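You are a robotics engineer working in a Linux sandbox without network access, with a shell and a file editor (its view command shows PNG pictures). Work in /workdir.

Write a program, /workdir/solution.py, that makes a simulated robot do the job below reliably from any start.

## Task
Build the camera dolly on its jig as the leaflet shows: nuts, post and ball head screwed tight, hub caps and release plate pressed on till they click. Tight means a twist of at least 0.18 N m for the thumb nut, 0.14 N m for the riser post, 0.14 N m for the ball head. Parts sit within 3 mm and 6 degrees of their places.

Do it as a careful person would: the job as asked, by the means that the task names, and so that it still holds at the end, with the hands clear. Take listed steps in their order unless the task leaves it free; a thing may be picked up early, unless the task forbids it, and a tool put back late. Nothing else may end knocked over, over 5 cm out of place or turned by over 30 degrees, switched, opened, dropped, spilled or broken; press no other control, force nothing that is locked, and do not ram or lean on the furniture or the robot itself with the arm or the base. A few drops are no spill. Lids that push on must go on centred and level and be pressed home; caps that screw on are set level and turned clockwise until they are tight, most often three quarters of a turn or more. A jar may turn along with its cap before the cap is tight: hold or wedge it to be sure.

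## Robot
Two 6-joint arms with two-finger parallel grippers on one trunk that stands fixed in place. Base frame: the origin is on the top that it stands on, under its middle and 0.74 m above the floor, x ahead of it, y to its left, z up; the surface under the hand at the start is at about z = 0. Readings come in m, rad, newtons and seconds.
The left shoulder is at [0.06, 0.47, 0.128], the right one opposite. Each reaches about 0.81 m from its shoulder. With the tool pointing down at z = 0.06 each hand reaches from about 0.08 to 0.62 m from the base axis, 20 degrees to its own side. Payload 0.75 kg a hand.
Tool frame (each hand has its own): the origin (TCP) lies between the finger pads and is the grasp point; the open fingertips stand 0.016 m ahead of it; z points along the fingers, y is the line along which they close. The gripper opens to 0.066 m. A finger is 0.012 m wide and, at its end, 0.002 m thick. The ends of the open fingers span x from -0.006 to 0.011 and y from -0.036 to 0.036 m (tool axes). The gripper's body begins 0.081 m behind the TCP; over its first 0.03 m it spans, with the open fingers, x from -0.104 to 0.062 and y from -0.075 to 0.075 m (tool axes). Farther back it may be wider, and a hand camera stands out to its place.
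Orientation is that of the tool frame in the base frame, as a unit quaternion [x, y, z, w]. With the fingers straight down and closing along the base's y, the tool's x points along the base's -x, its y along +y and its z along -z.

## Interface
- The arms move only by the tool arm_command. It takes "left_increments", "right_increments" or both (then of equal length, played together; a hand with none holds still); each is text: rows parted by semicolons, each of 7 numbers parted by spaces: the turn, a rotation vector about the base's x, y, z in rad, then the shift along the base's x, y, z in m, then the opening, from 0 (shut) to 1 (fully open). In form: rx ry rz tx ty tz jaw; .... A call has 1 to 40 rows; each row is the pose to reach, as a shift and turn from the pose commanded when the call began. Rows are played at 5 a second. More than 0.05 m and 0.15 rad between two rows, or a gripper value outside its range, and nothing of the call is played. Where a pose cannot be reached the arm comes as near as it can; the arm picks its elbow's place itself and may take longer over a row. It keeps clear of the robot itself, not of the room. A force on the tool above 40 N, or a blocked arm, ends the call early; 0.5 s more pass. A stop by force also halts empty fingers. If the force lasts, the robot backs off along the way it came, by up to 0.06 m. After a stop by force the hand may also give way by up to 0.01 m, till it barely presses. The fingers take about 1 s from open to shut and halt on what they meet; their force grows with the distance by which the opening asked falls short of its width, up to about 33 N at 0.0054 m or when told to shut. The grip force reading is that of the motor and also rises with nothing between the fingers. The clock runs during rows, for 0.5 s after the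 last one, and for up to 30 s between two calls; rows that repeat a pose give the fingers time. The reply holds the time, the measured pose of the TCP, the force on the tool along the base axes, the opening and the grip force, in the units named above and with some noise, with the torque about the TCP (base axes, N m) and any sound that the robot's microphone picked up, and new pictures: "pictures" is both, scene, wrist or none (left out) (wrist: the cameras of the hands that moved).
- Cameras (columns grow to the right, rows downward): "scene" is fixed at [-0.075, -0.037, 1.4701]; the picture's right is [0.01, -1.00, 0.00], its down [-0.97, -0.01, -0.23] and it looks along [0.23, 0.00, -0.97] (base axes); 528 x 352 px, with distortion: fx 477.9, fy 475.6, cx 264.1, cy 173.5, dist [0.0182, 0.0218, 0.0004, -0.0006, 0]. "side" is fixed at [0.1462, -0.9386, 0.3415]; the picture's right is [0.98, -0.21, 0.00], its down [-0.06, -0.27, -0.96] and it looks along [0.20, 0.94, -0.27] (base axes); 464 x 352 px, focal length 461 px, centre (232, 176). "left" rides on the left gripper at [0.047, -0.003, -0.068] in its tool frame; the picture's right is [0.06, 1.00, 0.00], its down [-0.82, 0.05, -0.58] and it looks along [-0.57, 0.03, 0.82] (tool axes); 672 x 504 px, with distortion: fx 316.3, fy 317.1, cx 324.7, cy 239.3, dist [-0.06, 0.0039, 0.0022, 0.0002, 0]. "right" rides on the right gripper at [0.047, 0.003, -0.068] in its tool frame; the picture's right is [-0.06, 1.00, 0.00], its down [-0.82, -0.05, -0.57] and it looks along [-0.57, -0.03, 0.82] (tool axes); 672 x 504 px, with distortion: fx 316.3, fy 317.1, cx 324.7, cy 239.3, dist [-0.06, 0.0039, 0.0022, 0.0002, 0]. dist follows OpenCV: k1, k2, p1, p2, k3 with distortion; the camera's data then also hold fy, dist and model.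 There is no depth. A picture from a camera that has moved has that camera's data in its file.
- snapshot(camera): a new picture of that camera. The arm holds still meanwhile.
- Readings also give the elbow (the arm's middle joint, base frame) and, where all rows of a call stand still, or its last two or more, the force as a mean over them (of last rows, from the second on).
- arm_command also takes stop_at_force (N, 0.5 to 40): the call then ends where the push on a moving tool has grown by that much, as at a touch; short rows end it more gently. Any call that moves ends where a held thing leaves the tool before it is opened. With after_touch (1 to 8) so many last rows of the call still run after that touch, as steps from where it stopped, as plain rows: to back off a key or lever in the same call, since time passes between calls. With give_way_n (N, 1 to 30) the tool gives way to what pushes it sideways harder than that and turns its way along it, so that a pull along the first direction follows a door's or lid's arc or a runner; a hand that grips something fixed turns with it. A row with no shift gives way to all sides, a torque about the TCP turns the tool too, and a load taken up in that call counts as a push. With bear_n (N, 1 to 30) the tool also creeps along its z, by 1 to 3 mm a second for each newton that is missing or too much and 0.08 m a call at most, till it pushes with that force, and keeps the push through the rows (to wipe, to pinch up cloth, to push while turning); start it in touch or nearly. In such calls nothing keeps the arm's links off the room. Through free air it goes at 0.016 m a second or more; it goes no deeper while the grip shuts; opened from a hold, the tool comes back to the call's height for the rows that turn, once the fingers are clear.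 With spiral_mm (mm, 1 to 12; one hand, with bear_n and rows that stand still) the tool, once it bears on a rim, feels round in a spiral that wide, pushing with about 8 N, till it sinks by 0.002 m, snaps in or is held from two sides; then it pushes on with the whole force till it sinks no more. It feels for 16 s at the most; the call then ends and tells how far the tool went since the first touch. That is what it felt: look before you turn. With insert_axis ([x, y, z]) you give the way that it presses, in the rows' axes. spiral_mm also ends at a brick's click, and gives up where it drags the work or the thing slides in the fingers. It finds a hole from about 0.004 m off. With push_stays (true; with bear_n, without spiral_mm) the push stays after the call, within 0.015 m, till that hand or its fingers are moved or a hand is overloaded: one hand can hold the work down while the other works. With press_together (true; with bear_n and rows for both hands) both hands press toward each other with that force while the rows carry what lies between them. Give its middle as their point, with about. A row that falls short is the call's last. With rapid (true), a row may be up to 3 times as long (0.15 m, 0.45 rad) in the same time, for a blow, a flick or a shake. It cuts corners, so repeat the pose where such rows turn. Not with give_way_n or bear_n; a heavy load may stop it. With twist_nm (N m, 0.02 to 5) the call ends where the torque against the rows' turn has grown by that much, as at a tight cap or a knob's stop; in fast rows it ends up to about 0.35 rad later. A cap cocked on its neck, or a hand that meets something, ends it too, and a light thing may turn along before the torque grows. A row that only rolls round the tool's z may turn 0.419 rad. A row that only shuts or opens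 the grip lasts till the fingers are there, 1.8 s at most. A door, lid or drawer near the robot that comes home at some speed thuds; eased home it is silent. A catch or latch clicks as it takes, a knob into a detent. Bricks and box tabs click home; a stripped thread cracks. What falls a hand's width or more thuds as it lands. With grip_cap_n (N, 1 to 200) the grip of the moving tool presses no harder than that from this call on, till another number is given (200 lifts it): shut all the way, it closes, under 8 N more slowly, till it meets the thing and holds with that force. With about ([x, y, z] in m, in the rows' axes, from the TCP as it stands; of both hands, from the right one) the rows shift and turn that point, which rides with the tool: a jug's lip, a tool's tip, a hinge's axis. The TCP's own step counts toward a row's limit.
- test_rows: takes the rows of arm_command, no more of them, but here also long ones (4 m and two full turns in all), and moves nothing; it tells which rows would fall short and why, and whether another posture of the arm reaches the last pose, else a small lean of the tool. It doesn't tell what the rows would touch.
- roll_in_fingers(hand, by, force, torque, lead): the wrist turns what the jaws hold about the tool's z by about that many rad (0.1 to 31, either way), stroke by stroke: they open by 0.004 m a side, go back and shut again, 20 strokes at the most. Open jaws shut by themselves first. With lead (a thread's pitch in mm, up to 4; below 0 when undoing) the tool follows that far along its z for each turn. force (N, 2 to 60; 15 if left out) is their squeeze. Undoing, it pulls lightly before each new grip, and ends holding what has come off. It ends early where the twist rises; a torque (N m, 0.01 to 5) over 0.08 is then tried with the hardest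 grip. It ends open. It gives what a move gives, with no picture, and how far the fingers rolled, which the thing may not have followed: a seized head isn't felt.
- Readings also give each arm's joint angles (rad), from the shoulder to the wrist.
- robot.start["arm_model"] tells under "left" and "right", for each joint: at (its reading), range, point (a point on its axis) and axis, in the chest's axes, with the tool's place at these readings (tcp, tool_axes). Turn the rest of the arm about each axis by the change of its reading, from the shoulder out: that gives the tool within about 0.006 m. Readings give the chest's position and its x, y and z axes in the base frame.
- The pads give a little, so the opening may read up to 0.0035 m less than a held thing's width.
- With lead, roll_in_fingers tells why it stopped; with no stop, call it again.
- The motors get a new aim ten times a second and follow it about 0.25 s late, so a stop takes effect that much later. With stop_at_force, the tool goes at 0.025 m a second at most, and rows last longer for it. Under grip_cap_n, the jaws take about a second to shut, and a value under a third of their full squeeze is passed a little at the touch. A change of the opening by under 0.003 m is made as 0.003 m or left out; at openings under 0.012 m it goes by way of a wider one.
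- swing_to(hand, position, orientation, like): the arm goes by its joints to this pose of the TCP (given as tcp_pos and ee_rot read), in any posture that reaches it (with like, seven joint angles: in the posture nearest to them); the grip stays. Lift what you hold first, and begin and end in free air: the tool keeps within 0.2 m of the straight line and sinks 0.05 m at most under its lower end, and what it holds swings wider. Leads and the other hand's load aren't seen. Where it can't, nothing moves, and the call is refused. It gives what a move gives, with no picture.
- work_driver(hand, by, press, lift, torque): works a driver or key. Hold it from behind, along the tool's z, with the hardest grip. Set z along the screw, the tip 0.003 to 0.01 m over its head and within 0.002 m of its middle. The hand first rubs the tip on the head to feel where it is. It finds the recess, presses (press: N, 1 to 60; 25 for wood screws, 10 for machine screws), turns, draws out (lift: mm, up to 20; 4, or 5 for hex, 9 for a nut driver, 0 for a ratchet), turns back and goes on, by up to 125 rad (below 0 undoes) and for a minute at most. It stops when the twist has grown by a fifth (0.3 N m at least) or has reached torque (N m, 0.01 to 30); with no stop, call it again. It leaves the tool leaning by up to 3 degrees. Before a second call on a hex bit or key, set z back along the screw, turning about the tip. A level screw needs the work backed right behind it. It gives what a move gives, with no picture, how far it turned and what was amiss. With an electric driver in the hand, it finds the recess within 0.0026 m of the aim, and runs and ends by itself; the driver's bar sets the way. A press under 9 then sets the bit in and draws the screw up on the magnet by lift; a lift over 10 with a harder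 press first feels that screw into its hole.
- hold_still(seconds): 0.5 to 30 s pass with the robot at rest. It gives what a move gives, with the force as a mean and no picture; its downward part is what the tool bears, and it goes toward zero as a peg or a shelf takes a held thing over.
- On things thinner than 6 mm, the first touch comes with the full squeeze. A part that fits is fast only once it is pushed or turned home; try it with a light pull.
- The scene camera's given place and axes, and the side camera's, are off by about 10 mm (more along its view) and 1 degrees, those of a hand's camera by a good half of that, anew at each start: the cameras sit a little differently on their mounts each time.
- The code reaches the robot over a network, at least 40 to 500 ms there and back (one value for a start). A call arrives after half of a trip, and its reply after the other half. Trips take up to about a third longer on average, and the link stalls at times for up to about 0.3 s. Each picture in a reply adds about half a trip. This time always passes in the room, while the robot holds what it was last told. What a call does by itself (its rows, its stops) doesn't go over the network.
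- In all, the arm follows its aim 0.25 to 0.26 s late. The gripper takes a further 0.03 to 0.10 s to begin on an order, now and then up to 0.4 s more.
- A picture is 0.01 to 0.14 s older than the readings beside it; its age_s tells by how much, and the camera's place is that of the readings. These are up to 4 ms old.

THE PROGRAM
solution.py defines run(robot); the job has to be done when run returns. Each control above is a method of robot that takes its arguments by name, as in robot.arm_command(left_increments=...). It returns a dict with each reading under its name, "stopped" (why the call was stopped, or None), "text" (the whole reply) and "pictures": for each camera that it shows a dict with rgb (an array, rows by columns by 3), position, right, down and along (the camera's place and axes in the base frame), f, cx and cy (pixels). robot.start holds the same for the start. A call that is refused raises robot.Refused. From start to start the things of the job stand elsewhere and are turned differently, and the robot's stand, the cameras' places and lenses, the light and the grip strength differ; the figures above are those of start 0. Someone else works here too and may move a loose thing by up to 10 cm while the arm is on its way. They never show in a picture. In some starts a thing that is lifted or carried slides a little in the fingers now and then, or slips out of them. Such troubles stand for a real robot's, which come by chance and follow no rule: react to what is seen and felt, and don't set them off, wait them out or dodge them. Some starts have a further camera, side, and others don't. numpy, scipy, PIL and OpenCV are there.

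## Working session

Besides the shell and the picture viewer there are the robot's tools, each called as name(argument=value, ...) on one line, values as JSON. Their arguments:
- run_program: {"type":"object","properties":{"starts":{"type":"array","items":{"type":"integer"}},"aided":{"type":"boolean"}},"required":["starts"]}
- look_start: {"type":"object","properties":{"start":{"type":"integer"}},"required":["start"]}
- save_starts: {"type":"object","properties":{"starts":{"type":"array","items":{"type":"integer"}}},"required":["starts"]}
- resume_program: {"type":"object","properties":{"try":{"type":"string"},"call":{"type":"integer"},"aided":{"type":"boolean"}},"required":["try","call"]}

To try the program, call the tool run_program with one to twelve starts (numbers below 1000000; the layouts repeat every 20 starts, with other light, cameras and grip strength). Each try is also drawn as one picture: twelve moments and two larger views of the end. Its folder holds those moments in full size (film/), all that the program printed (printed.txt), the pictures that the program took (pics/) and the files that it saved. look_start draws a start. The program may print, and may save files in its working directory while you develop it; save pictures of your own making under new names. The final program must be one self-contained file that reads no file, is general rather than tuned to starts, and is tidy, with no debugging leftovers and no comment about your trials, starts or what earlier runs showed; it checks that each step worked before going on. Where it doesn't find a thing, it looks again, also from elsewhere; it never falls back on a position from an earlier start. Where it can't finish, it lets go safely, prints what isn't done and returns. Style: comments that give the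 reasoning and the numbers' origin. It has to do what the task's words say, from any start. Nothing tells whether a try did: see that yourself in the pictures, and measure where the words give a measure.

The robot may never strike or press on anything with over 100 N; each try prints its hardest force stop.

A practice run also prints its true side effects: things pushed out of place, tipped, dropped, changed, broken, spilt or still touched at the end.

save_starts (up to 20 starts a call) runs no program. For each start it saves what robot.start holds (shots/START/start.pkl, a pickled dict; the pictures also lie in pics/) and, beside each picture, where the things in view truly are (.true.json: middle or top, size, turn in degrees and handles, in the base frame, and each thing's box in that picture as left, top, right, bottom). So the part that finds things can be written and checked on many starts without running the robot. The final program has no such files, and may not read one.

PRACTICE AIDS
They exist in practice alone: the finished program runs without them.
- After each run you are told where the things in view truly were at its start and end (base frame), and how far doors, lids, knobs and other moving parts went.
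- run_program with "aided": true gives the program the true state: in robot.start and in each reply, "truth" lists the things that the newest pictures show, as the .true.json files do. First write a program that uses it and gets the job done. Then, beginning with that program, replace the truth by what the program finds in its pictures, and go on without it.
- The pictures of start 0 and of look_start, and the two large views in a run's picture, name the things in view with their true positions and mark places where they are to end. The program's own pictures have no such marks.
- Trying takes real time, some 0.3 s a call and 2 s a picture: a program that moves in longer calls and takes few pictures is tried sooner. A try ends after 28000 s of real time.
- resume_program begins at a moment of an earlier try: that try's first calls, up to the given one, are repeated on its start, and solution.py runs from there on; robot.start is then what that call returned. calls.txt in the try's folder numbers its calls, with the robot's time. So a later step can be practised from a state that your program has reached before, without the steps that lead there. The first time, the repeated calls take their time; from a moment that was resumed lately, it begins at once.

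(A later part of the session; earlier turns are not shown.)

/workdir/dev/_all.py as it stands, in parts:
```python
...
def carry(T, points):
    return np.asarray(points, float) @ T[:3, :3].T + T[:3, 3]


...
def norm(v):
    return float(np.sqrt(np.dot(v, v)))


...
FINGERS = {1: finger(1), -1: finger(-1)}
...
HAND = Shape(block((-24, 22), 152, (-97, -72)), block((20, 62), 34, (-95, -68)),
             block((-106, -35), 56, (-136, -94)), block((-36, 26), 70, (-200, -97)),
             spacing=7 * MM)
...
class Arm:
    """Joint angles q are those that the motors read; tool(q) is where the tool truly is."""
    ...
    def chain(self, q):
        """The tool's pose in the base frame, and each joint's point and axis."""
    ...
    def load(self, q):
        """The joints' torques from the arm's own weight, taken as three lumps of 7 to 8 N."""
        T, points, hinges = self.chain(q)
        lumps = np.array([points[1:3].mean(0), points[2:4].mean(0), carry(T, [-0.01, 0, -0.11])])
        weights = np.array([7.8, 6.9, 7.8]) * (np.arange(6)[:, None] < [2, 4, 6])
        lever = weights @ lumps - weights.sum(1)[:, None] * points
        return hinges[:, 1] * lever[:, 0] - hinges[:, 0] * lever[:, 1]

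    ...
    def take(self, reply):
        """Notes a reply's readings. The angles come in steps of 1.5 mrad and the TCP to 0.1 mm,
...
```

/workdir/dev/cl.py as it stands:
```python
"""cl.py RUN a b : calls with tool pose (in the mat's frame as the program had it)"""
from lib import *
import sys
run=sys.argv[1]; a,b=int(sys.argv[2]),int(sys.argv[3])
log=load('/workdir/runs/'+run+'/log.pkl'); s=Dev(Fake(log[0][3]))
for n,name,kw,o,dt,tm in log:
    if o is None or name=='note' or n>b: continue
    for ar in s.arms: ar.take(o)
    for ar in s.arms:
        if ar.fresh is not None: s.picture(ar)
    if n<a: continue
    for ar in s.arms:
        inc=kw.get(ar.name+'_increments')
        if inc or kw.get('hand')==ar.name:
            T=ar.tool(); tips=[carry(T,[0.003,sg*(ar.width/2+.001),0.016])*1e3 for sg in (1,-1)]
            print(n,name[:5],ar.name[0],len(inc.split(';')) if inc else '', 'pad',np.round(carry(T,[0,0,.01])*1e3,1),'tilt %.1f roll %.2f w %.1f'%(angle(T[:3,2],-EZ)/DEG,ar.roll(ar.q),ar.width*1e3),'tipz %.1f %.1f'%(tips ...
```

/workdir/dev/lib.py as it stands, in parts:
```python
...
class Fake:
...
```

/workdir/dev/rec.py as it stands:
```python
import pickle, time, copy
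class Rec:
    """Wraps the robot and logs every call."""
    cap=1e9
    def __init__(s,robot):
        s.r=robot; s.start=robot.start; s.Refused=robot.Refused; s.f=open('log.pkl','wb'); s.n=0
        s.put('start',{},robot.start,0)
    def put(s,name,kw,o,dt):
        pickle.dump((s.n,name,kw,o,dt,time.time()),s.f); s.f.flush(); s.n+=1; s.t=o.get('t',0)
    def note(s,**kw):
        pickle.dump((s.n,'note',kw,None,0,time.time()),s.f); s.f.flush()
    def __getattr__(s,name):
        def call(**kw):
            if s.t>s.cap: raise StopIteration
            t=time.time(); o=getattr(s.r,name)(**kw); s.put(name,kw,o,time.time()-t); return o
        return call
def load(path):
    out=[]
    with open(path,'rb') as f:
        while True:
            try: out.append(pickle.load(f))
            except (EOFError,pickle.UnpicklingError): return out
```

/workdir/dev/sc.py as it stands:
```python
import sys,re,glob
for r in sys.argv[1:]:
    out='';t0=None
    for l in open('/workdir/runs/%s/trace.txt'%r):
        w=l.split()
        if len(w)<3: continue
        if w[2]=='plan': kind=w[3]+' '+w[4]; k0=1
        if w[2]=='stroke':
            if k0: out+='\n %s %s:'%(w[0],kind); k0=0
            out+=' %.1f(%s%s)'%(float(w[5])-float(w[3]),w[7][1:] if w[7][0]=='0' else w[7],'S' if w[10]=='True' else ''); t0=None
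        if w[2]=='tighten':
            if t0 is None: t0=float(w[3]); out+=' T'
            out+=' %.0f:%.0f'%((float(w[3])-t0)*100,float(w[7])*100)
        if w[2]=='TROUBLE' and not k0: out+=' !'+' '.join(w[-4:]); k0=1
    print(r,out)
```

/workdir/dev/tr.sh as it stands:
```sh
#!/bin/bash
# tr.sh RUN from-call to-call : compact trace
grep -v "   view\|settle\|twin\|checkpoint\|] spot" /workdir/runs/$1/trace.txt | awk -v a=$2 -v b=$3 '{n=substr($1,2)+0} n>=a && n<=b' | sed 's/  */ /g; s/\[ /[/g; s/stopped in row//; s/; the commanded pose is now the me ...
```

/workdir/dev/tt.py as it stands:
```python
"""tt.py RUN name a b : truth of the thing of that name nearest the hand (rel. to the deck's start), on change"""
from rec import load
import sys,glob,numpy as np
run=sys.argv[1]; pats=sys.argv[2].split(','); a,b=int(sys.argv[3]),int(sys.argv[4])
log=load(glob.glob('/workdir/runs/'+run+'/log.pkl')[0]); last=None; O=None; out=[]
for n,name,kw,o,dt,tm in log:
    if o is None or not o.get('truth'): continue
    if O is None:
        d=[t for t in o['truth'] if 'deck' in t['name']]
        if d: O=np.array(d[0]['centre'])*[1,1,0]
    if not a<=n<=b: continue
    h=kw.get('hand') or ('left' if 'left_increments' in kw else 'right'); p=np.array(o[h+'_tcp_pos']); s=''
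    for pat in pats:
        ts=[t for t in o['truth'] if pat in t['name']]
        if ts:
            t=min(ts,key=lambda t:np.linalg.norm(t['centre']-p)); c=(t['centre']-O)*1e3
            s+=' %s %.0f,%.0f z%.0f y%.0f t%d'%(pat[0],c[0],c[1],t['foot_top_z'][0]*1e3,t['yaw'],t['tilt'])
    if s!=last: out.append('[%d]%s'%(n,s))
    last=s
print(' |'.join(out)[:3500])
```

```bash
cd /workdir/dev; ./tr.sh 021_start29 424 470 150 | grep -v "deck"; python3 tt.py 021_start29 post 424 470
```

```text
[427 941] grabbed w 23.4 of 24.8 [-1.51 0.57 -0.81 6.85 6.09 -1.79] [2.2 -2.2 -0.6]
[429 944] stop  4 (left hand): the held thing left the tool
[430 945] TROUBLE the left arm was stopped:  4 (left hand): the held thing left the tool
[432 950] track riser post 0.39 0.39 [1.14 -0.38 0.13 -11.12 -43.89 -1.11] tilt 2.8
[432 950] track riser post 0.4 0.58 [7.95 -3.24 -5.85 -163.36 -350.73 105.04] tilt 22.4
[432 950] grip [3.14 -0.67 7.66 -31.97 -385.57 -105.1]
[432 950] TROUBLE the riser post has swung round in the fingers
[434 955] track riser post 0.61 0.61 [0.04 -0.55 -0.17 -11.04 -5.17 -3.93] tilt 8.3
[434 955] track riser post 0.63 0.63 [0.22 -0.55 -1.46 -12.02 -2.39 -0.81] tilt 8.1
[434 955] grip [-3.81 -0.13 10.48 -9.08 -131.53 -102.23]
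[436 959] stop  7 (left hand): the force on the tool passed its limit at 52 N (the readings are from after the stop)
[437 960] TROUBLE the left arm was stopped:  7 (left hand): the force on the tool passed its limit at 52 N (the readings are from after the stop)
[439 964] track riser post 0.59 0.59 [1.68 -0.05 0.07 -2.89 -36.88 5.27] tilt 10.1
[439 964] track riser post 0.6 0.6 [2.02 0.03 -1.4 -2.41 -39.38 6.88] tilt 10.3
[439 964] grip [-4.3 0.06 10.25 -12.49 -168.14 -108.95]
[440 966] stop  8 (left hand): the force on the tool passed its limit at 52 N (the readings are from after the stop)
[441 968] TROUBLE the left arm was stopped:  8 (left hand): the force on the tool passed its limit at 52 N (the readings are from after the stop)
[443 972] track riser post 0.47 0.47 [-0.02 -0.0 -0.04 2.33 -6.96 2.08] tilt 10.3
[443 972] track riser post 0.54 0.54 [0.01 0.31 -1.41 8.12 -2.03 6.41] tilt 10.0
[443 972] grip [-4.12 -0.07 10.34 -15.76 -174.43 -111.78]
[444 975] stop  8 (left hand): the force on the tool passed its limit at 42 N (the readings are from after the stop)
[445 976] TROUBLE the left arm was stopped:  8 (left hand): the force on the tool passed its limit at 42 N (the readings are from after the stop)
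[447 980] track riser post 0.4 0.4 [-0.06 -0.04 -0.02 0.21 -10.46 0.75] tilt 10.8
[447 980] track riser post 0.4 0.47 [5.46 -0.16 -0.79 -53.79 -158.95 100.97] tilt 19.3
[447 980] grip [-4.12 -0.07 10.34 -15.76 -174.43 -111.78]
[448 982] down [5.73 -1.24 4.51 -10.51 -24.87 0.64] [8.5 -3.2 22.1]
[451 987] track riser post 0.32 0.46 [-7.3 1.46 0.24 5.81 55.67 217.99] tilt 3.2
[453 995] plan riser post 0 0.5 left pick 0.0 slack 5.0 tilt 3 [-116.07 341.46 33.21] None
[454 1003] track riser post 0.37 0.46 [-5.39 2.58 0.09 10.11 -4.24 267.4] tilt 2.9
[454 1003] plan riser post 0 0.5 left pick 0.0 slack 5.0 tilt 3 [-121.57 344.14 33.3] None
[455 1005] track riser post 0.48 0.45 [0.97 0.32 0.1 13.42 -20.91 -77.56] tilt 1.8
[458 1010] grabbed w 17.3 of 24.8 [0.09 -0.98 0.47 -1.02 -5.26 -15.35] [-2.2 0.7 10.1]
[461 1015] TROUBLE the riser post is not where it was
[463 1022] track riser post 0.27 0.27 [-0.09 -0.15 -0.96 7.83 -5.16 -1.14] tilt 0.5
[463 1022] track riser post 0.23 0.23 [0.08 0.12 -0.08 -5.88 2.03 9.06] tilt 0.4
[463 1022] track riser post 0.23 0.3 [-5.69 -4.55 -1.14 110.38 59.06 -15.68] tilt 7.1
[463 1022] on seat riser post 0.27 [0.0 4.8 0.0]
[465 1032] plan riser post 1 8.2 left pick 1.7 slack 5.0 tilt 45 [-124.94 344.56 23.32] [0.0 105.0 11.0]
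[466 1038] track riser post 0.62 0.62 [0.02 -0.01 0.03 -5.26 -1.67 -2.71] tilt 89.9
[470 1044] grabbed w 23.0 of 24.8 [0.44 -0.92 0.49 -5.12 2.54 -3.13] [-2.1 0.5 0.6]
[424] p 0,104 z11 y79 t0 |[429] p 0,104 z16 y84 t0 |[432] p 59,183 z31 y101 t1 |[433] p 60,182 z33 y102 t1 |[434] p -113,340 z24 y115 t14 |[435] p -113,341 z24 y115 t14 |[436] p -109,339 z8 y110 t33 |[437] p -110,339 z8 y110 t32 |[438] p -109,339 z8 y110 t32 |[439] p -114,341 z29 y119 t27 |[440] p -118,342 z7 y109 t40 |[441] p -118,342 z7 y109 t39 |[442] p -119,342 z7 y109 t39 |[443] p -116,341 z28 y119 t30 |[444] p -118,342 z7 y106 t47 |[445] p -118,343 z7 y106 t47 |[446] p -118,342 z7 y107 t46 |[447] p -119,343 z28 y118 t38 |[448] p -120,344 z6 y100 t57 |[449] p -125,345 z5 y70 t90 |[458] p -125,344 z5 y74 t90 |[459] p -125,344 z5 y75 t90 |[470] p -125,344 z6 y75 t90
```

```bash
cd /workdir/dev; cat > t23.py <<'EOF'
from lib import *
import glob,re
rows=[]
for r in sorted(glob.glob('/workdir/runs/0[12]*_start*/log.pkl')):
    if int(r.split('/')[-2][:3])<16: continue
    L=load(r); arms={h:Arm(Fake(L[0][3]),h) for h in ('left','right')}
    for n,name,kw,o,dt,tm in L:
        if not o or name!='arm_command': continue
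        for h,a in arms.items():
            if h+'_increments' not in kw: continue
            a.take(o); bad="robot's body" in o['text']
            rows.append((r.split('/')[-2],n,h,bad,a.q.copy(),a.width,a.chain(a.q),a.shoulder, re.findall('short by ([\d.]+)',o['text'])))
pickle.dump(rows,open('/tmp/rows.pkl','wb'))
for x in rows:
    if x[3]: print(x[:3],x[4],'%.0f'%(x[5]*1e3),(x[6][0][:3,3]-x[7]*[1,1,0])*1e3,x[8])
EOF
python3 t23.py 2>&1 | grep -v Warn
```

```text
  rows.append((r.split('/')[-2],n,h,bad,a.q.copy(),a.width,a.chain(a.q),a.shoulder, re.findall('short by ([\d.]+)',o['text'])))
('020_start10', 336, 'left') [-0.53 -0.49  2.75  1.02  0.95  1.21] 35 [223.39 -29.12  88.78] ['0.014']
('020_start10', 338, 'left') [-0.53 -0.48  2.75  1.03  0.94  1.19] 35 [224.82 -28.97  88.38] ['0.013']
('020_start10', 340, 'left') [-0.53 -0.48  2.75  1.04  0.93  1.17] 35 [226.29 -28.67  88.17] ['0.014']
('020_start10', 342, 'left') [-0.53 -0.46  2.76  1.06  0.93  1.14] 35 [227.11 -29.06  86.80] ['0.013']
('020_start10', 344, 'left') [-0.53 -0.45  2.76  1.07  0.93  1.11] 35 [227.84 -29.28  84.81] ['0.011']
('020_start10', 346, 'left') [-0.53 -0.44  2.76  1.08  0.92  1.10] 35 [228.38 -29.09  83.65] ['0.012']
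('020_start10', 348, 'left') [-0.53 -0.44  2.76  1.09  0.92  1.08] 35 [229.49 -29.05  82.91] ['0.011']
('020_start10', 350, 'left') [-0.53 -0.43  2.76  1.10  0.92  1.06] 35 [229.64 -28.68  80.85] ['0.021']
('020_start11', 56, 'left') [ 2.07 -0.05  2.61 -0.81  1.23  2.60] 38 [  53.83 -186.67   53.42] ['0.003']
('021_start24', 542, 'right') [ 0.48 -0.55  2.65 -0.00  1.05  0.69] 50 [133.87  68.39  63.59] ['0.004']
('021_start24', 549, 'right') [ 0.50 -0.55  2.64 -0.01  1.06  0.72] 50 [133.24  70.04  65.85] ['0.005']
('021_start24', 556, 'right') [ 0.48 -0.55  2.65 -0.01  1.06  0.71] 50 [133.64  69.03  64.64] ['0.006']
('021_start24', 562, 'right') [ 0.48 -0.55  2.65 -0.00  1.05  0.70] 50 [133.96  69.72  64.05] ['0.004']
('021_start24', 568, 'right') [ 0.48 -0.54  2.66 -0.00  1.03  0.70] 50 [135.24  70.05  60.56] ['0.01']
('021_start24', 574, 'right') [ 0.72 -0.29  2.58 -0.17  1.09 -0.53] 44 [133.77  78.50  42.76] ['0.007']
('021_start30', 435, 'left') [-0.53 -0.43  2.75  1.07  0.93  1.15] 35 [230.67 -28.28  83.67] ['0.023']
```

```bash
cd /workdir/dev; ./tr.sh 021_start30 138 186 140 | grep -v "deck\|stroke\|regrip\|above\|] w \|tighten"; python3 tt.py 021_start30 nut 138 186; echo; ./tr.sh 021_start30 495 580 140 | grep -v "deck\|stroke\|regrip\|above\|] w \|tighten"; python3 tt.py 021_start30 head 490 580
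```

```text
[141 320] stop  1 (left hand): the held thing left the tool
[142 321] TROUBLE the left arm was stopped:  1 (left hand): the held thing left the tool
[147 332] track thumb nut 0.81 0.81 [0.11 0.05 0.21 2.75 -0.86 -3.97] tilt 0.2
[147 332] track thumb nut 0.8 0.8 [0.12 0.03 -2.79 2.26 -0.68 -14.24] tilt 0.2
[147 332] on seat thumb nut 0.81 [0.12 0.21 0.17]
[148 337] track thumb nut 0.78 0.78 [0.23 0.22 0.63 11.58 0.14 -5.89] tilt 0.7
[148 337] track thumb nut 0.77 0.77 [0.23 0.19 -2.23 11.76 -0.15 -4.79] tilt 0.7
[148 337] on seat thumb nut 0.78 [0.32 0.63 0.66]
[151 342] grabbed w 27.2 of 28.0 [0.11 0.64 -0.63 -1.1 -3.54 -3.82] [-3.4 4.8 -1.0]
[153 345] stop  2 (left hand): the torque grew by the amount asked
[161 354] plan thumb nut 2 16.9 right pick 2.0 slack 5.0 tilt 45 [27.06 -432.78 6.96] [-105.05 -189.95 25.4]
[163 388] track thumb nut 0.67 0.65 [0.41 -0.28 -0.05 2.86 1.79 -12.82] tilt 179.8
[168 395] grabbed w 26.9 of 28.0 [-0.97 -1.37 1.56 -17.08 4.86 -6.84] [0.3 0.2 -0.1]
[171 402] track thumb nut 0.61 0.61 [0.28 -0.35 -0.45 2.09 6.29 -6.5] tilt 89.7
[171 402] track thumb nut 0.57 0.67 [-4.16 3.3 -10.63 77.3 33.58 -9.53] tilt 85.5
[171 402] grip [0.92 -0.06 0.61 -2.5 5.92 6.7]
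[172 405] down [-1.27 -0.07 -0.59 -1.19 1.98 4.77] [2.2 -0.9 4.9]
[175 410] track thumb nut 0.63 0.63 [0.38 0.88 0.0 0.42 -0.63 6.69] tilt 90.0
[175 410] plan thumb nut 1 8.6 left pick 2.1 slack 5.0 tilt 45 [-109.66 -184.16 25.4] [-118.0 55.0 11.0]
[177 420] track thumb nut 0.64 0.63 [0.25 -0.39 -0.27 -26.44 -30.16 -11.58] tilt 92.3
[181 426] grabbed w 27.2 of 28.0 [-0.44 -0.56 0.92 -0.37 -4.11 -9.86] [-0.5 0.5 0.0]
[183 428] TROUBLE there is no clear way
[185 442] track thumb nut 0.74 0.74 [-0.51 0.24 -0.35 13.94 42.95 -1.81] tilt 2.9
[185 442] track thumb nut 0.76 0.76 [-0.86 0.38 -0.56 23.98 63.96 1.77] tilt 4.2
[185 442] grip [0.04 0.05 1.05 -2.68 45.11 -0.62]
[138] n 68,-1 z58 y-44 t0 |[139] n 68,-1 z58 y-43 t0 |[140] n 68,0 z58 y-43 t0 |[141] n 68,-1 z58 y-43 t0 |[151] n 68,0 z58 y-43 t0 |[153] n 68,0 z58 y-37 t0 |[156] n 67,1 z58 y-37 t0 |[157] n 67,0 z58 y-39 t0 |[158] n 67,0 z58 y-43 t0 |[163] n 27,-433 z0 y-5 t180 |[168] n 26,-434 z1 y-5 t180 |[170] n 27,-434 z29 y-5 t179 |[171] n -111,-185 z53 y45 t90 |[172] n -111,-186 z6 y45 t90 |[173] n -110,-184 z6 y45 t90 |[181] n -110,-185 z6 y45 t90 |[183] n -110,-185 z34 y44 t90 |[184] n -110,-185 z35 y44 t90 |[185] n -111,340 z57 y117 t3

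[497 1085] grabbed w 47.3 of 46.7 [0.45 -0.53 1.16 4.98 -5.98 1.19] [0.7 -0.3 0.5]
[500 1089] stop  1 (right hand): the held thing left the tool
[501 1090] TROUBLE the right arm was stopped:  1 (right hand): the held thing left the tool
[505 1102] track riser post 0.58 0.58 [0.46 0.11 0.0 0.01 0.02 0.31] tilt 0.0
[505 1102] track ball head 0.04 0.04 [0.42 -0.56 0.86 -17.59 -8.78 -20.72] tilt 1.1
[505 1102] track ball head 0.05 0.05 [0.47 0.46 0.32 -2.23 -9.58 -3.59] tilt 0.6
[505 1102] track ball head 0.05 0.05 [0.76 0.75 0.31 3.48 -14.56 -1.38] tilt 0.8
[505 1102] on seat ball head 0.05 [0.0 4.8 0.0]
[508 1115] plan ball head 1 11.8 right pick 3.2 slack 5.0 tilt 39 [148.62 -392.53 30.85] [-42.0 115.0 11.0]
[509 1123] track ball head 0.28 0.36 [1.54 -3.05 0.64 62.9 61.89 -34.39] tilt 88.7
[509 1123] TROUBLE the ball head is not where it was
[512 1135] track riser post 0.6 0.6 [0.27 0.27 0.0 -0.01 -0.01 5.03] tilt 0.0
[512 1135] track ball head 0.06 0.06 [-0.43 0.18 -0.44 4.81 -0.56 -10.92] tilt 0.3
[512 1135] track ball head 0.06 0.06 [0.25 0.42 0.3 8.43 -13.94 1.0] tilt 0.9
[512 1135] track ball head 0.05 0.05 [0.38 0.56 0.22 10.31 -15.86 0.52] tilt 1.1
[512 1135] on seat ball head 0.06 [0.0 4.8 0.0]
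[528 1214] plan ball head 1 12.7 right pick 4.2 slack 5.0 tilt 50 [149.14 -393.54 26.36] [-42.0 115.0 11.0]
[530 1243] track ball head 0.43 0.4 [-2.1 0.93 0.16 20.59 59.69 12.2] tilt 98.1
[530 1243] TROUBLE the ball head is not where it was
[533 1255] track riser post 0.67 0.67 [-0.57 0.32 0.0 -0.02 0.01 3.61] tilt 0.0
[533 1255] track ball head 0.13 0.13 [0.71 0.45 -1.02 -3.19 7.24 5.92] tilt 0.4
[533 1255] track ball head 0.13 0.13 [0.69 1.24 -2.94 2.13 12.27 3.59] tilt 0.7
[533 1255] track ball head 0.13 0.13 [0.99 1.84 -3.16 14.21 9.36 4.99] tilt 1.0
[533 1255] on seat ball head 0.13 [0.0 4.8 0.0]
[549 1329] plan ball head 1 12.6 right pick 3.7 slack 5.0 tilt 47 [149.2 -393.68 27.19] [-110.0 185.0 11.0]
[550 1353] track ball head 0.47 0.48 [-1.5 1.68 -0.09 24.38 49.57 -10.78] tilt 95.2
[553 1359] grabbed w 47.3 of 46.7 [-1.02 0.56 0.82 7.48 4.42 8.61] [-0.1 0.0 0.3]
[554 1361] TROUBLE there is no clear way
[556 1368] track ball head 0.52 0.53 [0.52 -0.72 -0.1 885.75 914.53 289.93] tilt 78.2
[556 1368] track ball head 0.54 0.54 [0.03 -0.59 -0.74 -10.57 -6.75 4.86] tilt 78.1
[556 1368] grip [-3.7 -3.57 2.18 -910.38 18.95 -935.86]
[558 1376] down [-2.8 3.72 19.82 6.77 4.9 4.69] [-12.9 -16.3 29.4]
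[559 1378] TROUBLE a straight move is out of reach
[562 1388] track riser post 0.74 0.74 [0.3 0.96 0.03 -0.0 -0.15 7.8] tilt 0.0
[562 1388] plan ball head 1 11.3 right pick 2.4 slack 5.0 tilt 33 [-44.73 -271.31 53.34] [-110.0 185.0 11.0]
[564 1397] track ball head 0.13 0.3 [13.07 -8.79 -1.57 3.52 -6.41 -96.12] tilt 77.5
[564 1397] TROUBLE the ball head is not where it was
[567 1408] track riser post 0.61 0.61 [0.47 0.1 0.0 0.06 0.02 3.77] tilt 0.0
[567 1408] track ball head 0.06 0.06 [-0.1 -0.26 -0.85 -3.42 -4.76 -16.3] tilt 0.3
[567 1408] track ball head 0.05 0.05 [0.1 0.72 0.08 11.18 -9.27 12.46] tilt 0.8
[567 1408] track ball head 0.05 0.05 [0.05 0.99 0.2 16.81 -10.55 12.93] tilt 1.1
[567 1408] on seat ball head 0.06 [0.0 4.8 0.0]
[570 1422] plan ball head 1 11.0 right pick 2.7 slack 5.0 tilt 37 [-24.96 -289.33 33.77] [-42.0 -115.0 11.0]
[571 1431] track ball head 0.55 0.61 [-0.18 0.67 5.11 -103.41 189.74 9.17] tilt 89.7
[571 1431] plan ball head 1 12.3 right pick 4.1 slack 5.0 tilt 48 [-24.64 -288.1 32.86] [-42.0 -115.0 11.0]
[572 1435] track ball head 0.68 0.74 [0.36 -1.52 -2.7 20.37 -66.26 31.06] tilt 85.8
[575 1440] grabbed w 33.0 of 34.2 [-0.71 -0.8 1.31 -9.79 5.04 0.71] [-2.2 -2.3 -0.7]
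[577 1447] track ball head 0.71 0.71 [1.57 0.49 -0.3 14.23 -18.28 7.16] tilt 1.5
[577 1447] track ball head 0.74 0.74 [2.54 0.47 -0.46 11.78 -35.9 6.21] tilt 2.3
[577 1447] grip [1.63 0.21 1.37 11.37 21.29 2.35]
[579 1452] down [-0.43 -0.37 0.94 3.36 -4.77 2.64] [-2.7 -0.6 7.0]
[490] h 130,-375 z6 y37 t83 |[498] h 130,-376 z6 y37 t83 |[499] h 149,-393 z-1 y41 t102 |[500] h 148,-394 z-1 y40 t103 |[553] h 148,-394 z0 y39 t103 |[554] h 148,-394 z27 y39 t103 |[555] h 148,-394 z28 y39 t103 |[556] h -41,-274 z58 y135 t85 |[558] h -44,-269 z19 y94 t78 |[559] h -25,-289 z6 y113 t84 |[575] h -24,-292 z6 y116 t84 |[576] h -25,-292 z34 y116 t84 |[577] h -39,-115 z54 y136 t3 |[578] h -40,-116 z54 y136 t3 |[579] h -42,-115 z11 y136 t2 |[580] h -41,-115 z11 y136 t0
```

```bash
cd /workdir/dev; cat > t24.py <<'EOF'
from lib import *
rows=pickle.load(open('/tmp/rows.pkl','rb'))
out=[]
for run,n,h,bad,q,w,(T,pts,hin),sh,_ in rows:
    foot=sh*[1,1,0]
    if norm((T[:3,3]-foot)[:2])>0.3: continue
    d=[]
    for solid in HAND.solids+(np.r_[FINGERS[1].corners+[0,w/2,0],FINGERS[-1].corners-[0,w/2,0]],):
        P=carry(T,np.concatenate([solid[:,None]*t+solid[None]*(1-t) for t in (0,.25,.5)]).reshape(-1,3))-foot
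        r=np.hypot(P[:,0],P[:,1]); k=np.argmin(np.hypot(r,np.maximum(P[:,2]-0.165,0))); d.append((r[k]*1e3,P[k,2]*1e3))
    out.append((min(np.hypot(r,max(z-165,0)) for r,z in d),run,n,h,bad,q,np.round(d).astype(int).tolist()))
out.sort(key=lambda x:x[0]); last=None; c=0
for x in out:
    if (x[1],x[4],round(x[0]/4))==last: continue
    last=(x[1],x[4],round(x[0]/4)); c+=1
    if c<32 or x[4]: print('%.0f'%x[0],*x[1:])
EOF
python3 t24.py;  ./tr.sh 021_start30 130 161 140 | grep -v "deck\|track"; python3 cl.py 021_start30 138 158
```

```text
77 020_start1 394 left False [ 1.34 -0.47  2.62 -0.47  0.85 -2.48] [[164, 166], [209, 172], [76, 175], [138, 209], [173, 146]]
82 020_start1 395 left False [ 1.22 -0.34  2.71 -0.56  0.57 -2.56] [[172, 115], [215, 128], [82, 126], [129, 210], [181, 95]]
90 020_start1 705 left False [ 0.59 -0.94  2.49 -0.04  1.28  0.06] [[111, 232], [75, 216], [159, 271], [100, 255], [114, 199]]
94 021_start28 414 left False [ 1.41 -0.45  2.83 -1.25  0.61  1.92] [[138, 116], [138, 87], [167, 184], [91, 188], [159, 99]]
95 021_start24 547 right False [ 0.49 -0.59  2.62 -0.01  1.13  0.72] [[95, 151], [96, 147], [165, 172], [109, 176], [95, 119]]
96 021_start24 556 right True [ 0.48 -0.55  2.65 -0.01  1.06  0.71] [[96, 138], [97, 133], [166, 159], [109, 162], [96, 105]]
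96 021_start24 554 right False [ 0.47 -0.58  2.62 -0.01  1.12  0.70] [[96, 150], [96, 145], [166, 171], [109, 175], [96, 118]]
96 021_start24 542 right True [ 0.48 -0.55  2.65 -0.00  1.05  0.69] [[97, 137], [96, 132], [167, 158], [110, 161], [96, 104]]
97 021_start24 566 right False [ 0.48 -0.58  2.61 -0.00  1.12  0.70] [[98, 151], [98, 147], [168, 173], [111, 176], [97, 119]]
98 021_start24 568 right True [ 0.48 -0.54  2.66 -0.00  1.03  0.70] [[98, 133], [98, 129], [168, 155], [111, 158], [98, 101]]
103 021_start31 498 right False [ 1.54 -0.39  2.60 -0.48  1.03 -0.69] [[103, 147], [150, 171], [173, 134], [138, 181], [122, 132]]
103 019_start11 138 right False [ 1.56 -0.39  2.60 -0.49  1.03 -0.67] [[103, 147], [150, 171], [173, 133], [138, 180], [122, 132]]
106 020_start10 336 left True [-0.53 -0.49  2.75  1.02  0.95  1.21] [[112, 142], [175, 170], [106, 110], [106, 187], [142, 127]]
107 021_start30 439 left False [-0.49 -0.39  2.79  1.12  0.86 -2.05] [[118, 122], [137, 90], [158, 188], [104, 190], [144, 104]]
108 020_start10 338 left True [-0.53 -0.48  2.75  1.03  0.94  1.19] [[113, 141], [176, 170], [108, 108], [107, 185], [143, 126]]
108 021_start24 574 right True [ 0.72 -0.29  2.58 -0.17  1.09 -0.53] [[111, 119], [117, 125], [186, 124], [133, 144], [108, 90]]
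108 019_start11 139 right False [ 1.42 -0.26  2.67 -0.56  0.80 -0.69] [[108, 109], [163, 128], [174, 115], [141, 165], [130, 93]]
108 021_start31 501 right False [ 1.37 -0.28  2.67 -0.50  0.78 -0.81] [[108, 111], [165, 125], [171, 139], [142, 168], [136, 96]]
108 019_start11 141 right False [ 1.42 -0.35  2.63 -0.51  0.91 -0.78] [[108, 133], [163, 153], [174, 130], [142, 190], [136, 119]]
109 021_start31 502 right False [ 1.38 -0.37  2.62 -0.43  0.90 -0.91] [[109, 137], [166, 150], [171, 165], [142, 193], [136, 121]]
109 021_start32 390 left False [ 0.67 -0.32  2.79 -1.68  0.44 -1.30] [[194, 118], [228, 143], [109, 85], [113, 179], [211, 105]]
109 020_start10 340 left True [-0.53 -0.48  2.75  1.04  0.93  1.17] [[114, 139], [176, 169], [109, 107], [108, 184], [144, 125]]
109 021_start30 441 left False [-0.27 -0.19  2.82  1.55  0.67 -2.36] [[147, 88], [155, 56], [179, 155], [109, 155], [171, 70]]
110 020_start10 342 left True [-0.53 -0.46  2.76  1.06  0.93  1.14] [[115, 137], [176, 167], [110, 104], [108, 181], [145, 123]]
110 020_start11 56 left True [ 2.07 -0.05  2.61 -0.81  1.23  2.60] [[110, 130], [169, 81], [158, 147], [151, 143], [136, 100]]
110 021_start24 582 right False [ 0.30 -0.33  2.55  0.14  1.18  0.45] [[117, 134], [110, 141], [189, 139], [134, 159], [110, 106]]
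110 020_start10 346 left True [-0.53 -0.44  2.76  1.08  0.92  1.10] [[115, 133], [177, 163], [112, 100], [106, 195], [146, 119]]
110 021_start24 580 right False [ 0.30 -0.25  2.59  0.15  1.05  0.42] [[120, 108], [112, 115], [192, 113], [136, 133], [110, 79]]
110 020_start10 350 left True [-0.53 -0.43  2.76  1.10  0.92  1.06] [[116, 129], [178, 160], [114, 96], [107, 191], [147, 116]]
111 021_start30 443 left False [-0.27 -0.33  2.79  1.32  0.70 -2.07] [[146, 115], [154, 83], [179, 181], [109, 182], [173, 97]]
111 021_start31 65 left False [ 2.07 -0.03  2.60 -0.81  1.22  2.62] [[111, 126], [170, 78], [159, 136], [152, 139], [137, 105]]
111 021_start30 435 left True [-0.53 -0.43  2.75  1.07  0.93  1.15] [[119, 137], [181, 164], [111, 102], [109, 197], [149, 122]]
[130 308] tighten 0.621 lag 0.022 twist 0.24
[132 310] stop  2 (left hand): the torque grew by the amount asked
[133 311] stroke 0.62 to 0.66 twist 0.09 spun 38.5 True [-4.2 6.8 0.5] w 21.8 out 0.2
[135 313] tighten 0.716 lag 0.012 twist 0.18
[136 314] tighten 0.782 lag 0.016 twist 0.19
[137 316] tighten 0.853 lag 0.015 twist 0.2
[138 317] tighten 0.937 lag 0.001 twist -0.04
[139 318] tighten 1.000 lag 0.008 twist 0.03
[140 319] tighten 1.068 lag 0.010 twist 0.07
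[141 320] stop  1 (left hand): the held thing left the tool
[142 321] TROUBLE the left arm was stopped:  1 (left hand): the held thing left the tool
[147 332] on seat thumb nut 0.81 [0.12 0.21 0.17]
[148 337] on seat thumb nut 0.78 [0.32 0.63 0.66]
[151 342] grabbed w 27.2 of 28.0 [0.11 0.64 -0.63 -1.1 -3.54 -3.82] [-3.4 4.8 -1.0]
[153 345] stop  2 (left hand): the torque grew by the amount asked
[154 345] stroke -2.55 to -2.5 twist 0.07 spun 38.6 True [1.1 -1.4 -0.5] w 26.9 out 0.4
[156 348] tighten -2.450 lag 0.017 twist 0.2
[157 349] tighten -2.389 lag 0.026 twist 0.25
[158 350] tighten -2.321 lag 0.028 twist 0.36
[161 354] plan thumb nut 2 16.9 right pick 2.0 slack 5.0 tilt 45 [27.06 -432.78 6.96] [-105.05 -189.95 25.4]
138 arm_c l 1 pad [73.30 13.20 68.00] tilt 2.2 roll 0.94 w 16.0 tipz 61.9 62.3 F [ 7.00 -5.00  9.00] tw -0.04 
139 arm_c l 1 pad [74.30 14.00 68.00] tilt 2.3 roll 1.00 w 14.3 tipz 61.9 62.3 F [ 0.00  6.00 -0.00] tw 0.03 
140 arm_c l 1 pad [75.30 14.60 68.20] tilt 2.3 roll 1.07 w 12.9 tipz 62.1 62.4 F [2.00 5.00 0.00] tw 0.07 
141 arm_c l 1 pad [76.80 16.10 68.50] tilt 2.6 roll 1.14 w 0.0 tipz 62.6 62.7 F [ 3.00 -3.00  0.00] tw -0.00 stopped in row 1 (left hand): the held t
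142 swing l  pad [76.60 16.40 68.60] tilt 2.6 roll 1.14 w 0.0 tipz 62.7 62.8 F [-0.00 -0.00  0.00] tw -0.00 
143 arm_c l 4 pad [76.70 16.40 68.80] tilt 2.6 roll 1.14 w 0.0 tipz 62.9 63.0 F [ 0.00 -1.00 -0.00] tw -0.03 
144 arm_c l 4 pad [76.70 16.10 69.10] tilt 2.5 roll 1.14 w 38.1 tipz 62.7 63.8 F [-1.00  1.00 -0.00] tw 0.00 
145 arm_c l 7 pad [ 76.10  14.30 115.20] tilt 2.6 roll 1.15 w 38.1 tipz 108.8 109.8 F [-8.00 11.00 -3.00] tw 0.01 
146 arm_c l 3 pad [ 73.20  10.90 136.80] tilt 0.0 roll 1.11 w 66.0 tipz 130.8 130.7 F [-1.00  2.00 -4.00] tw 0.04 
147 arm_c l 16 pad [ 42.40  11.50 130.10] tilt 15.5 roll -0.59 w 66.0 tipz 123.4 123.6 F [ 6.00 -8.00  1.00] tw -0.01 
148 arm_c l 19 pad [ 67.60   0.40 114.60] tilt 0.1 roll -2.57 w 38.1 tipz 108.6 108.5 F [-8.00 11.00 -4.00] tw -0.05 
149 swing l  pad [ 67.80   0.30 114.60] tilt 0.1 roll -2.57 w 38.1 tipz 108.6 108.6 F [-7.00 10.00 -4.00] tw -0.05 
150 arm_c l 7 pad [67.20 -1.20 69.90] tilt 0.4 roll -2.55 w 38.1 tipz 63.8 63.9 F [ 3.00 -2.00  2.00] tw -0.00 
151 arm_c l 4 pad [67.70  0.00 68.00] tilt 0.6 roll -2.55 w 27.2 tipz 61.9 62.0 F [-3.00  5.00 -1.00] tw 0.04 
152 arm_c l 1 pad [67.60  0.10 68.00] tilt 0.6 roll -2.55 w 27.2 tipz 61.9 62.0 F [ 4.00 -5.00  7.00] tw -0.03 
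153 arm_c l 40 pad [67.60  1.20 67.80] tilt 0.8 roll -2.50 w 26.9 tipz 61.8 61.8 F [-4.00  8.00 -0.00] tw -0.22 stopped in row 2 (left hand): the torque
154 swing l  pad [67.70  1.30 67.80] tilt 0.8 roll -2.50 w 26.9 tipz 61.8 61.8 F [ 1.00 -1.00 -0.00] tw 0.07 
155 arm_c l 1 pad [67.70  1.30 67.70] tilt 0.8 roll -2.50 w 26.5 tipz 61.7 61.7 F [ 4.00 -6.00  8.00] tw -0.03 
156 arm_c l 1 pad [67.60  1.30 67.70] tilt 0.8 roll -2.45 w 26.5 tipz 61.7 61.7 F [-3.00  6.00 -0.00] tw 0.20 
157 arm_c l 1 pad [67.60  1.30 67.50] tilt 0.8 roll -2.39 w 26.5 tipz 61.5 61.5 F [ 5.00 -8.00 10.00] tw 0.25 
158 arm_c l 1 pad [67.60  1.20 67.60] tilt 0.7 roll -2.32 w 26.5 tipz 61.6 61.6 F [-3.00  4.00  0.00] tw 0.36 
```

```bash
cd /workdir/dev; python3 cl.py 021_start30 108 137 | cut -c1-130; python3 tt.py 021_start30 nut 108 137;  python3 sc.py 021_start{20,21,22,24,26,28,29,30,31,32,33,37} | sed 's/\( [0-9.]*(-\?\.[0-9]*)\)\+/ …/; s/( *-\?0\?\.[0-9]*S)/S/g' | cut -c1-150
```

```text
108 swing l  pad [68.90 -0.60 69.40] tilt 0.2 roll 2.94 w 39.4 tipz 63.4 63.4 F [ 1.00 -1.00 -1.00] tw -0.05 
109 arm_c l 2 pad [68.00 -0.70 72.70] tilt 0.0 roll 2.93 w 39.4 tipz 66.7 66.7 F [-6.00  9.00 -1.00] tw -0.03 
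110 arm_c l 15 pad [68.30 -1.20 75.10] tilt 0.1 roll -2.95 w 39.4 tipz 69.1 69.1 F [-7.00  9.00 -3.00] tw 0.03 
111 arm_c l 2 pad [68.90 -0.70 68.80] tilt 0.1 roll -2.95 w 39.4 tipz 62.8 62.8 F [ 1.00 -0.00  1.00] tw -0.01 
112 arm_c l 4 pad [68.50 -0.60 68.60] tilt 0.0 roll -2.95 w 27.5 tipz 62.6 62.6 F [-2.00  2.00 -0.00] tw 0.05 
113 arm_c l 1 pad [68.50 -0.60 68.50] tilt 0.1 roll -2.95 w 27.5 tipz 62.5 62.5 F [ 3.00 -5.00  7.00] tw 0.04 
114 arm_c l 6 pad [66.90  0.50 68.20] tilt 0.5 roll -0.74 w 27.5 tipz 62.3 62.2 F [-2.00  4.00  4.00] tw 0.05 
115 arm_c l 1 pad [66.90  0.60 68.20] tilt 0.5 roll -0.73 w 27.5 tipz 62.3 62.2 F [-2.00  2.00  3.00] tw -0.05 
116 arm_c l 27 pad [67.20  1.20 68.20] tilt 0.5 roll -0.20 w 27.5 tipz 62.2 62.1 F [-4.00  7.00 -0.00] tw -0.11 stopped in row 5 (
117 swing l  pad [66.90  1.80 68.50] tilt 0.8 roll -0.20 w 27.5 tipz 62.6 62.4 F [-6.00  8.00  0.00] tw 0.05 
118 arm_c l 1 pad [67.10  1.50 68.20] tilt 0.6 roll -0.19 w 26.9 tipz 62.2 62.1 F [ 3.00 -4.00  5.00] tw -0.06 
119 arm_c l 1 pad [67.30  1.60 68.20] tilt 0.7 roll -0.14 w 26.9 tipz 62.3 62.1 F [-2.00  3.00  2.00] tw 0.13 
120 arm_c l 1 pad [67.00  2.30 68.30] tilt 0.8 roll -0.07 w 26.5 tipz 62.4 62.3 F [-2.00  4.00  2.00] tw 0.16 
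121 arm_c l 1 pad [67.00  2.70 68.30] tilt 0.9 roll -0.00 w 26.5 tipz 62.4 62.3 F [-3.00  3.00  2.00] tw 0.20 
122 arm_c l 1 pad [67.10  3.00 68.10] tilt 1.0 roll 0.06 w 26.5 tipz 62.2 62.2 F [-2.00  2.00  2.00] tw 0.24 
123 arm_c l 1 pad [67.00  3.10 68.10] tilt 1.0 roll 0.13 w 26.5 tipz 62.2 62.2 F [ 1.00 -1.00  3.00] tw 0.26 
124 arm_c l 1 pad [67.00  3.10 68.10] tilt 1.0 roll 0.20 w 26.5 tipz 62.2 62.2 F [ 1.00 -1.00  4.00] tw 0.29 
125 arm_c l 1 pad [67.10  3.10 68.00] tilt 1.0 roll 0.27 w 26.5 tipz 62.1 62.1 F [ 1.00 -1.00  4.00] tw 0.30 
126 arm_c l 1 pad [67.10  3.10 67.90] tilt 1.0 roll 0.34 w 26.5 tipz 62.0 62.0 F [0.00 1.00 3.00] tw 0.30 
127 arm_c l 1 pad [67.30  3.40 67.90] tilt 1.1 roll 0.41 w 26.2 tipz 62.0 62.0 F [-2.00  3.00  4.00] tw 0.30 
128 arm_c l 1 pad [67.60  4.90 68.00] tilt 1.3 roll 0.50 w 25.5 tipz 62.0 62.2 F [-6.00  9.00  1.00] tw -0.00 
129 arm_c l 1 pad [68.20  5.30 67.80] tilt 1.4 roll 0.56 w 25.2 tipz 61.8 62.0 F [-3.00  7.00  4.00] tw 0.18 
130 arm_c l 1 pad [68.50  6.00 67.90] tilt 1.5 roll 0.62 w 24.8 tipz 61.9 62.1 F [-3.00  6.00  4.00] tw 0.24 
131 arm_c l 1 pad [68.50  6.10 67.90] tilt 1.5 roll 0.62 w 25.2 tipz 61.9 62.1 F [-2.00  3.00  3.00] tw 0.04 
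132 arm_c l 17 pad [69.00 10.10 67.70] tilt 2.3 roll 0.67 w 22.4 tipz 61.6 62.1 F [-8.00 10.00  1.00] tw -0.04 stopped in row 2 (l
133 swing l  pad [68.90 10.50 67.80] tilt 2.3 roll 0.66 w 21.8 tipz 61.7 62.2 F [-4.00  7.00  0.00] tw 0.09 
134 arm_c l 1 pad [69.20 10.90 68.10] tilt 2.4 roll 0.66 w 21.8 tipz 62.0 62.4 F [-1.00  1.00  2.00] tw -0.02 
135 arm_c l 1 pad [70.00 11.30 67.90] tilt 2.4 roll 0.72 w 20.7 tipz 61.8 62.2 F [ 1.00 -1.00  3.00] tw 0.18 
136 arm_c l 1 pad [70.90 11.90 67.80] tilt 2.4 roll 0.78 w 20.1 tipz 61.6 62.1 F [ 1.00 -0.00  4.00] tw 0.19 
137 arm_c l 1 pad [71.80 12.50 67.90] tilt 2.4 roll 0.85 w 19.0 tipz 61.7 62.2 F [0.00 0.00 3.00] tw 0.20 
[108] n 68,1 z58 y129 t0 |[114] n 69,0 z58 y2 t0 |[116] n 69,0 z58 y-29 t0 |[117] n 68,0 z58 y-29 t0 |[118] n 69,0 z58 y-29 t0 |[119] n 69,0 z58 y-31 t0 |[121] n 69,0 z58 y-33 t0 |[122] n 69,0 z58 y-35 t0 |[123] n 68,-1 z58 y-37 t0 |[124] n 68,-1 z58 y-39 t0 |[125] n 68,-1 z58 y-40 t0 |[126] n 68,-1 z58 y-42 t0 |[127] n 68,-1 z58 y-43 t0
021_start20 
 [75 thumb nut: … 0.5S T 0:18 6:23 13:27 21:17 28:17 34:26 41:30 48:38
 [150 thumb nut: … 5.9(-0.01) 5.9(.02) 5.9(.04) 2.3(.01) 0.5S T 0:20 7:23 14:18 21:19 28:25 35:29 41:29 48:33
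 [403 riser post: … 1.6S T 0:20 5:25 10:26
 [460 ball head: … 1.5S T 0:21 5:22 10:24 15:24 19:26
021_start21 
 [68 thumb nut: … 0.6S T 0:17 6:20 13:27 20:30 27:32
 [147 thumb nut: 5.4(-0.00) … 0.7S T 0:17 7:20 14:29 21:32
 [391 riser post: … 1.5S T 0:16 4:20 9:23 15:21 19:27
 [455 ball head: … 1.4S T 0:19 5:22 10:28
021_start22 
 [77 thumb nut: … 0.8S T 0:24 6:25 13:30 20:38
 [170 thumb nut: … 0.6S T 0:31 7:29 13:35
 [426 riser post: … 1.4S T 0:19 5:24 10:23 15:28
 [481 ball head: … 1.4S T 0:15 5:14 9:22 14:26 19:25
021_start24 
 [85 thumb nut: … 5.9(-0.02) 5.9(-0.00) 5.9(.00) 2.3(.03) 0.6S T 0:21 6:26 13:31 20:39
 [172 thumb nut: … 0.8S T 0:17 6:20 13:22 20:28 26:37
 [432 riser post: … 1.4S T 0:19 5:22 10:23 15:27
 [503 ball head: … 1.4S T 0:16 6:16 10:23 15:24 19:27 25:26
021_start26 
 [64 thumb nut: … 0.5S T 0:17 8:2 14:18 21:25 27:22 34:28 41:32 48:38
 [142 thumb nut: … 0.6S T 0:22 6:27 13:34
 [391 riser post: … 5.9(-0.01) 5.8(.01) 1.5S T 0:25 5:24
 [449 ball head: … 1.4S T 0:20 5:20 9:21 14:29 19:28
021_start28 
 [64 thumb nut: … 0.5S T 0:18 7:24 13:27 20:35
 [171 thumb nut: … 0.8S T 0:10 6:20 13:24 19:29 26:39
 [435 riser post: … 1.5S T 0:23 4:23 10:26
 [488 ball head: … 1.4S T 0:12 5:14 9:22 15:23 20:28
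021_start29 
 [63 thumb nut: … 0.7S T 0:14 7:22 13:25 20:28 27:30 34:33
 [150 thumb nut: … 5.9(-0.01) 5.9(-0.01) 5.9(-0.01) 5.9(.01) 5.9(.03) 2.5(.07) 0.6S T 0:16 7:22 14:25 20:25 27:31 34:34
 [488 riser post: 5.4(-0.00) … 1.5S T 0:16 5:20 10:28 15:27
 [560 ball head: … 1.4S T 0:17 5:20 10:20 14:27 20:28
021_start30 
 [64 thumb nut: … 0.5S T 0:13 7:16 14:20 21:24 27:26 34:29 41:30 48:30 55:30 64:-0 71:18 76:24 0.0S T 0:18 7:19 14:20 22:-4 28:3 35:7 !now the measure
 [154 thumb nut: 0.0S T 0:20 6:25 13:36
 [202 thumb nut: … 5.9(-0.00) 2.3(.03) 0.5S T 0:18 6:24 14:21 20:34 26:34
 [459 riser post: … 5.9(-0.01) 1.5S T 0:22 4:23 9:28
 [593 ball head: … 1.4S T 0:17 5:20 10:27 15:29
021_start31 
 [75 thumb nut: … 0.7S T 0:18 7:21 13:25 20:31 27:30
 [150 thumb nut: … 1.0S T 0:3 6:16 13:21 20:23 26:25 33:28 40:30 47:34
 [409 riser post: … 5.9(-0.01) 5.9(-0.02) 1.6S T 0:25 5:27
 [463 ball head: … 1.5S T 0:24 4:25
021_start32 
 [70 thumb nut: … 1.2S T 0:19 7:23 14:29 20:28 27:27 33:48
 [155 thumb nut: … 0.5S T 0:20 6:29 13:27 20:31 26:31
 [413 riser post: 5.3(-0.00) 5.9(-0.00) … 1.5S T 0:21 4:24 9:27
 [472 ball head: … 1.4S T 0:22 5:22 10:25 15:23 19:29
021_start33 
 [62 thumb nut: … 1.3S T 0:22 7:25 13:30 20:35
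 [142 thumb nut: … 0.5S T 0:15 6:19 14:17 20:25 27:26 34:31 41:39
 [393 riser post: … 1.4S T 0:19 5:20 10:21 15:26 19:26
 [464 ball head: … 1.4S T 0:18 5:23 10:26
021_start37 
 [69 thumb nut: … 0.4S T 0:19 7:20 14:27 20:27 27:34
 [152 thumb nut: 5.5(-0.02) … 5.9(-0.00) 5.9(.07) 5.9(.01) 2.2(.04) 0.4S T 0:22 7:20 13:26 20:29 26:37
 [407 riser post: … 5.9(-0.02) 1.4S T 0:18 5:18 10:20 15:23 19:24 24:27
 [463 ball head: … 1.4S T 0:17 5:22 9:26 14:28
```

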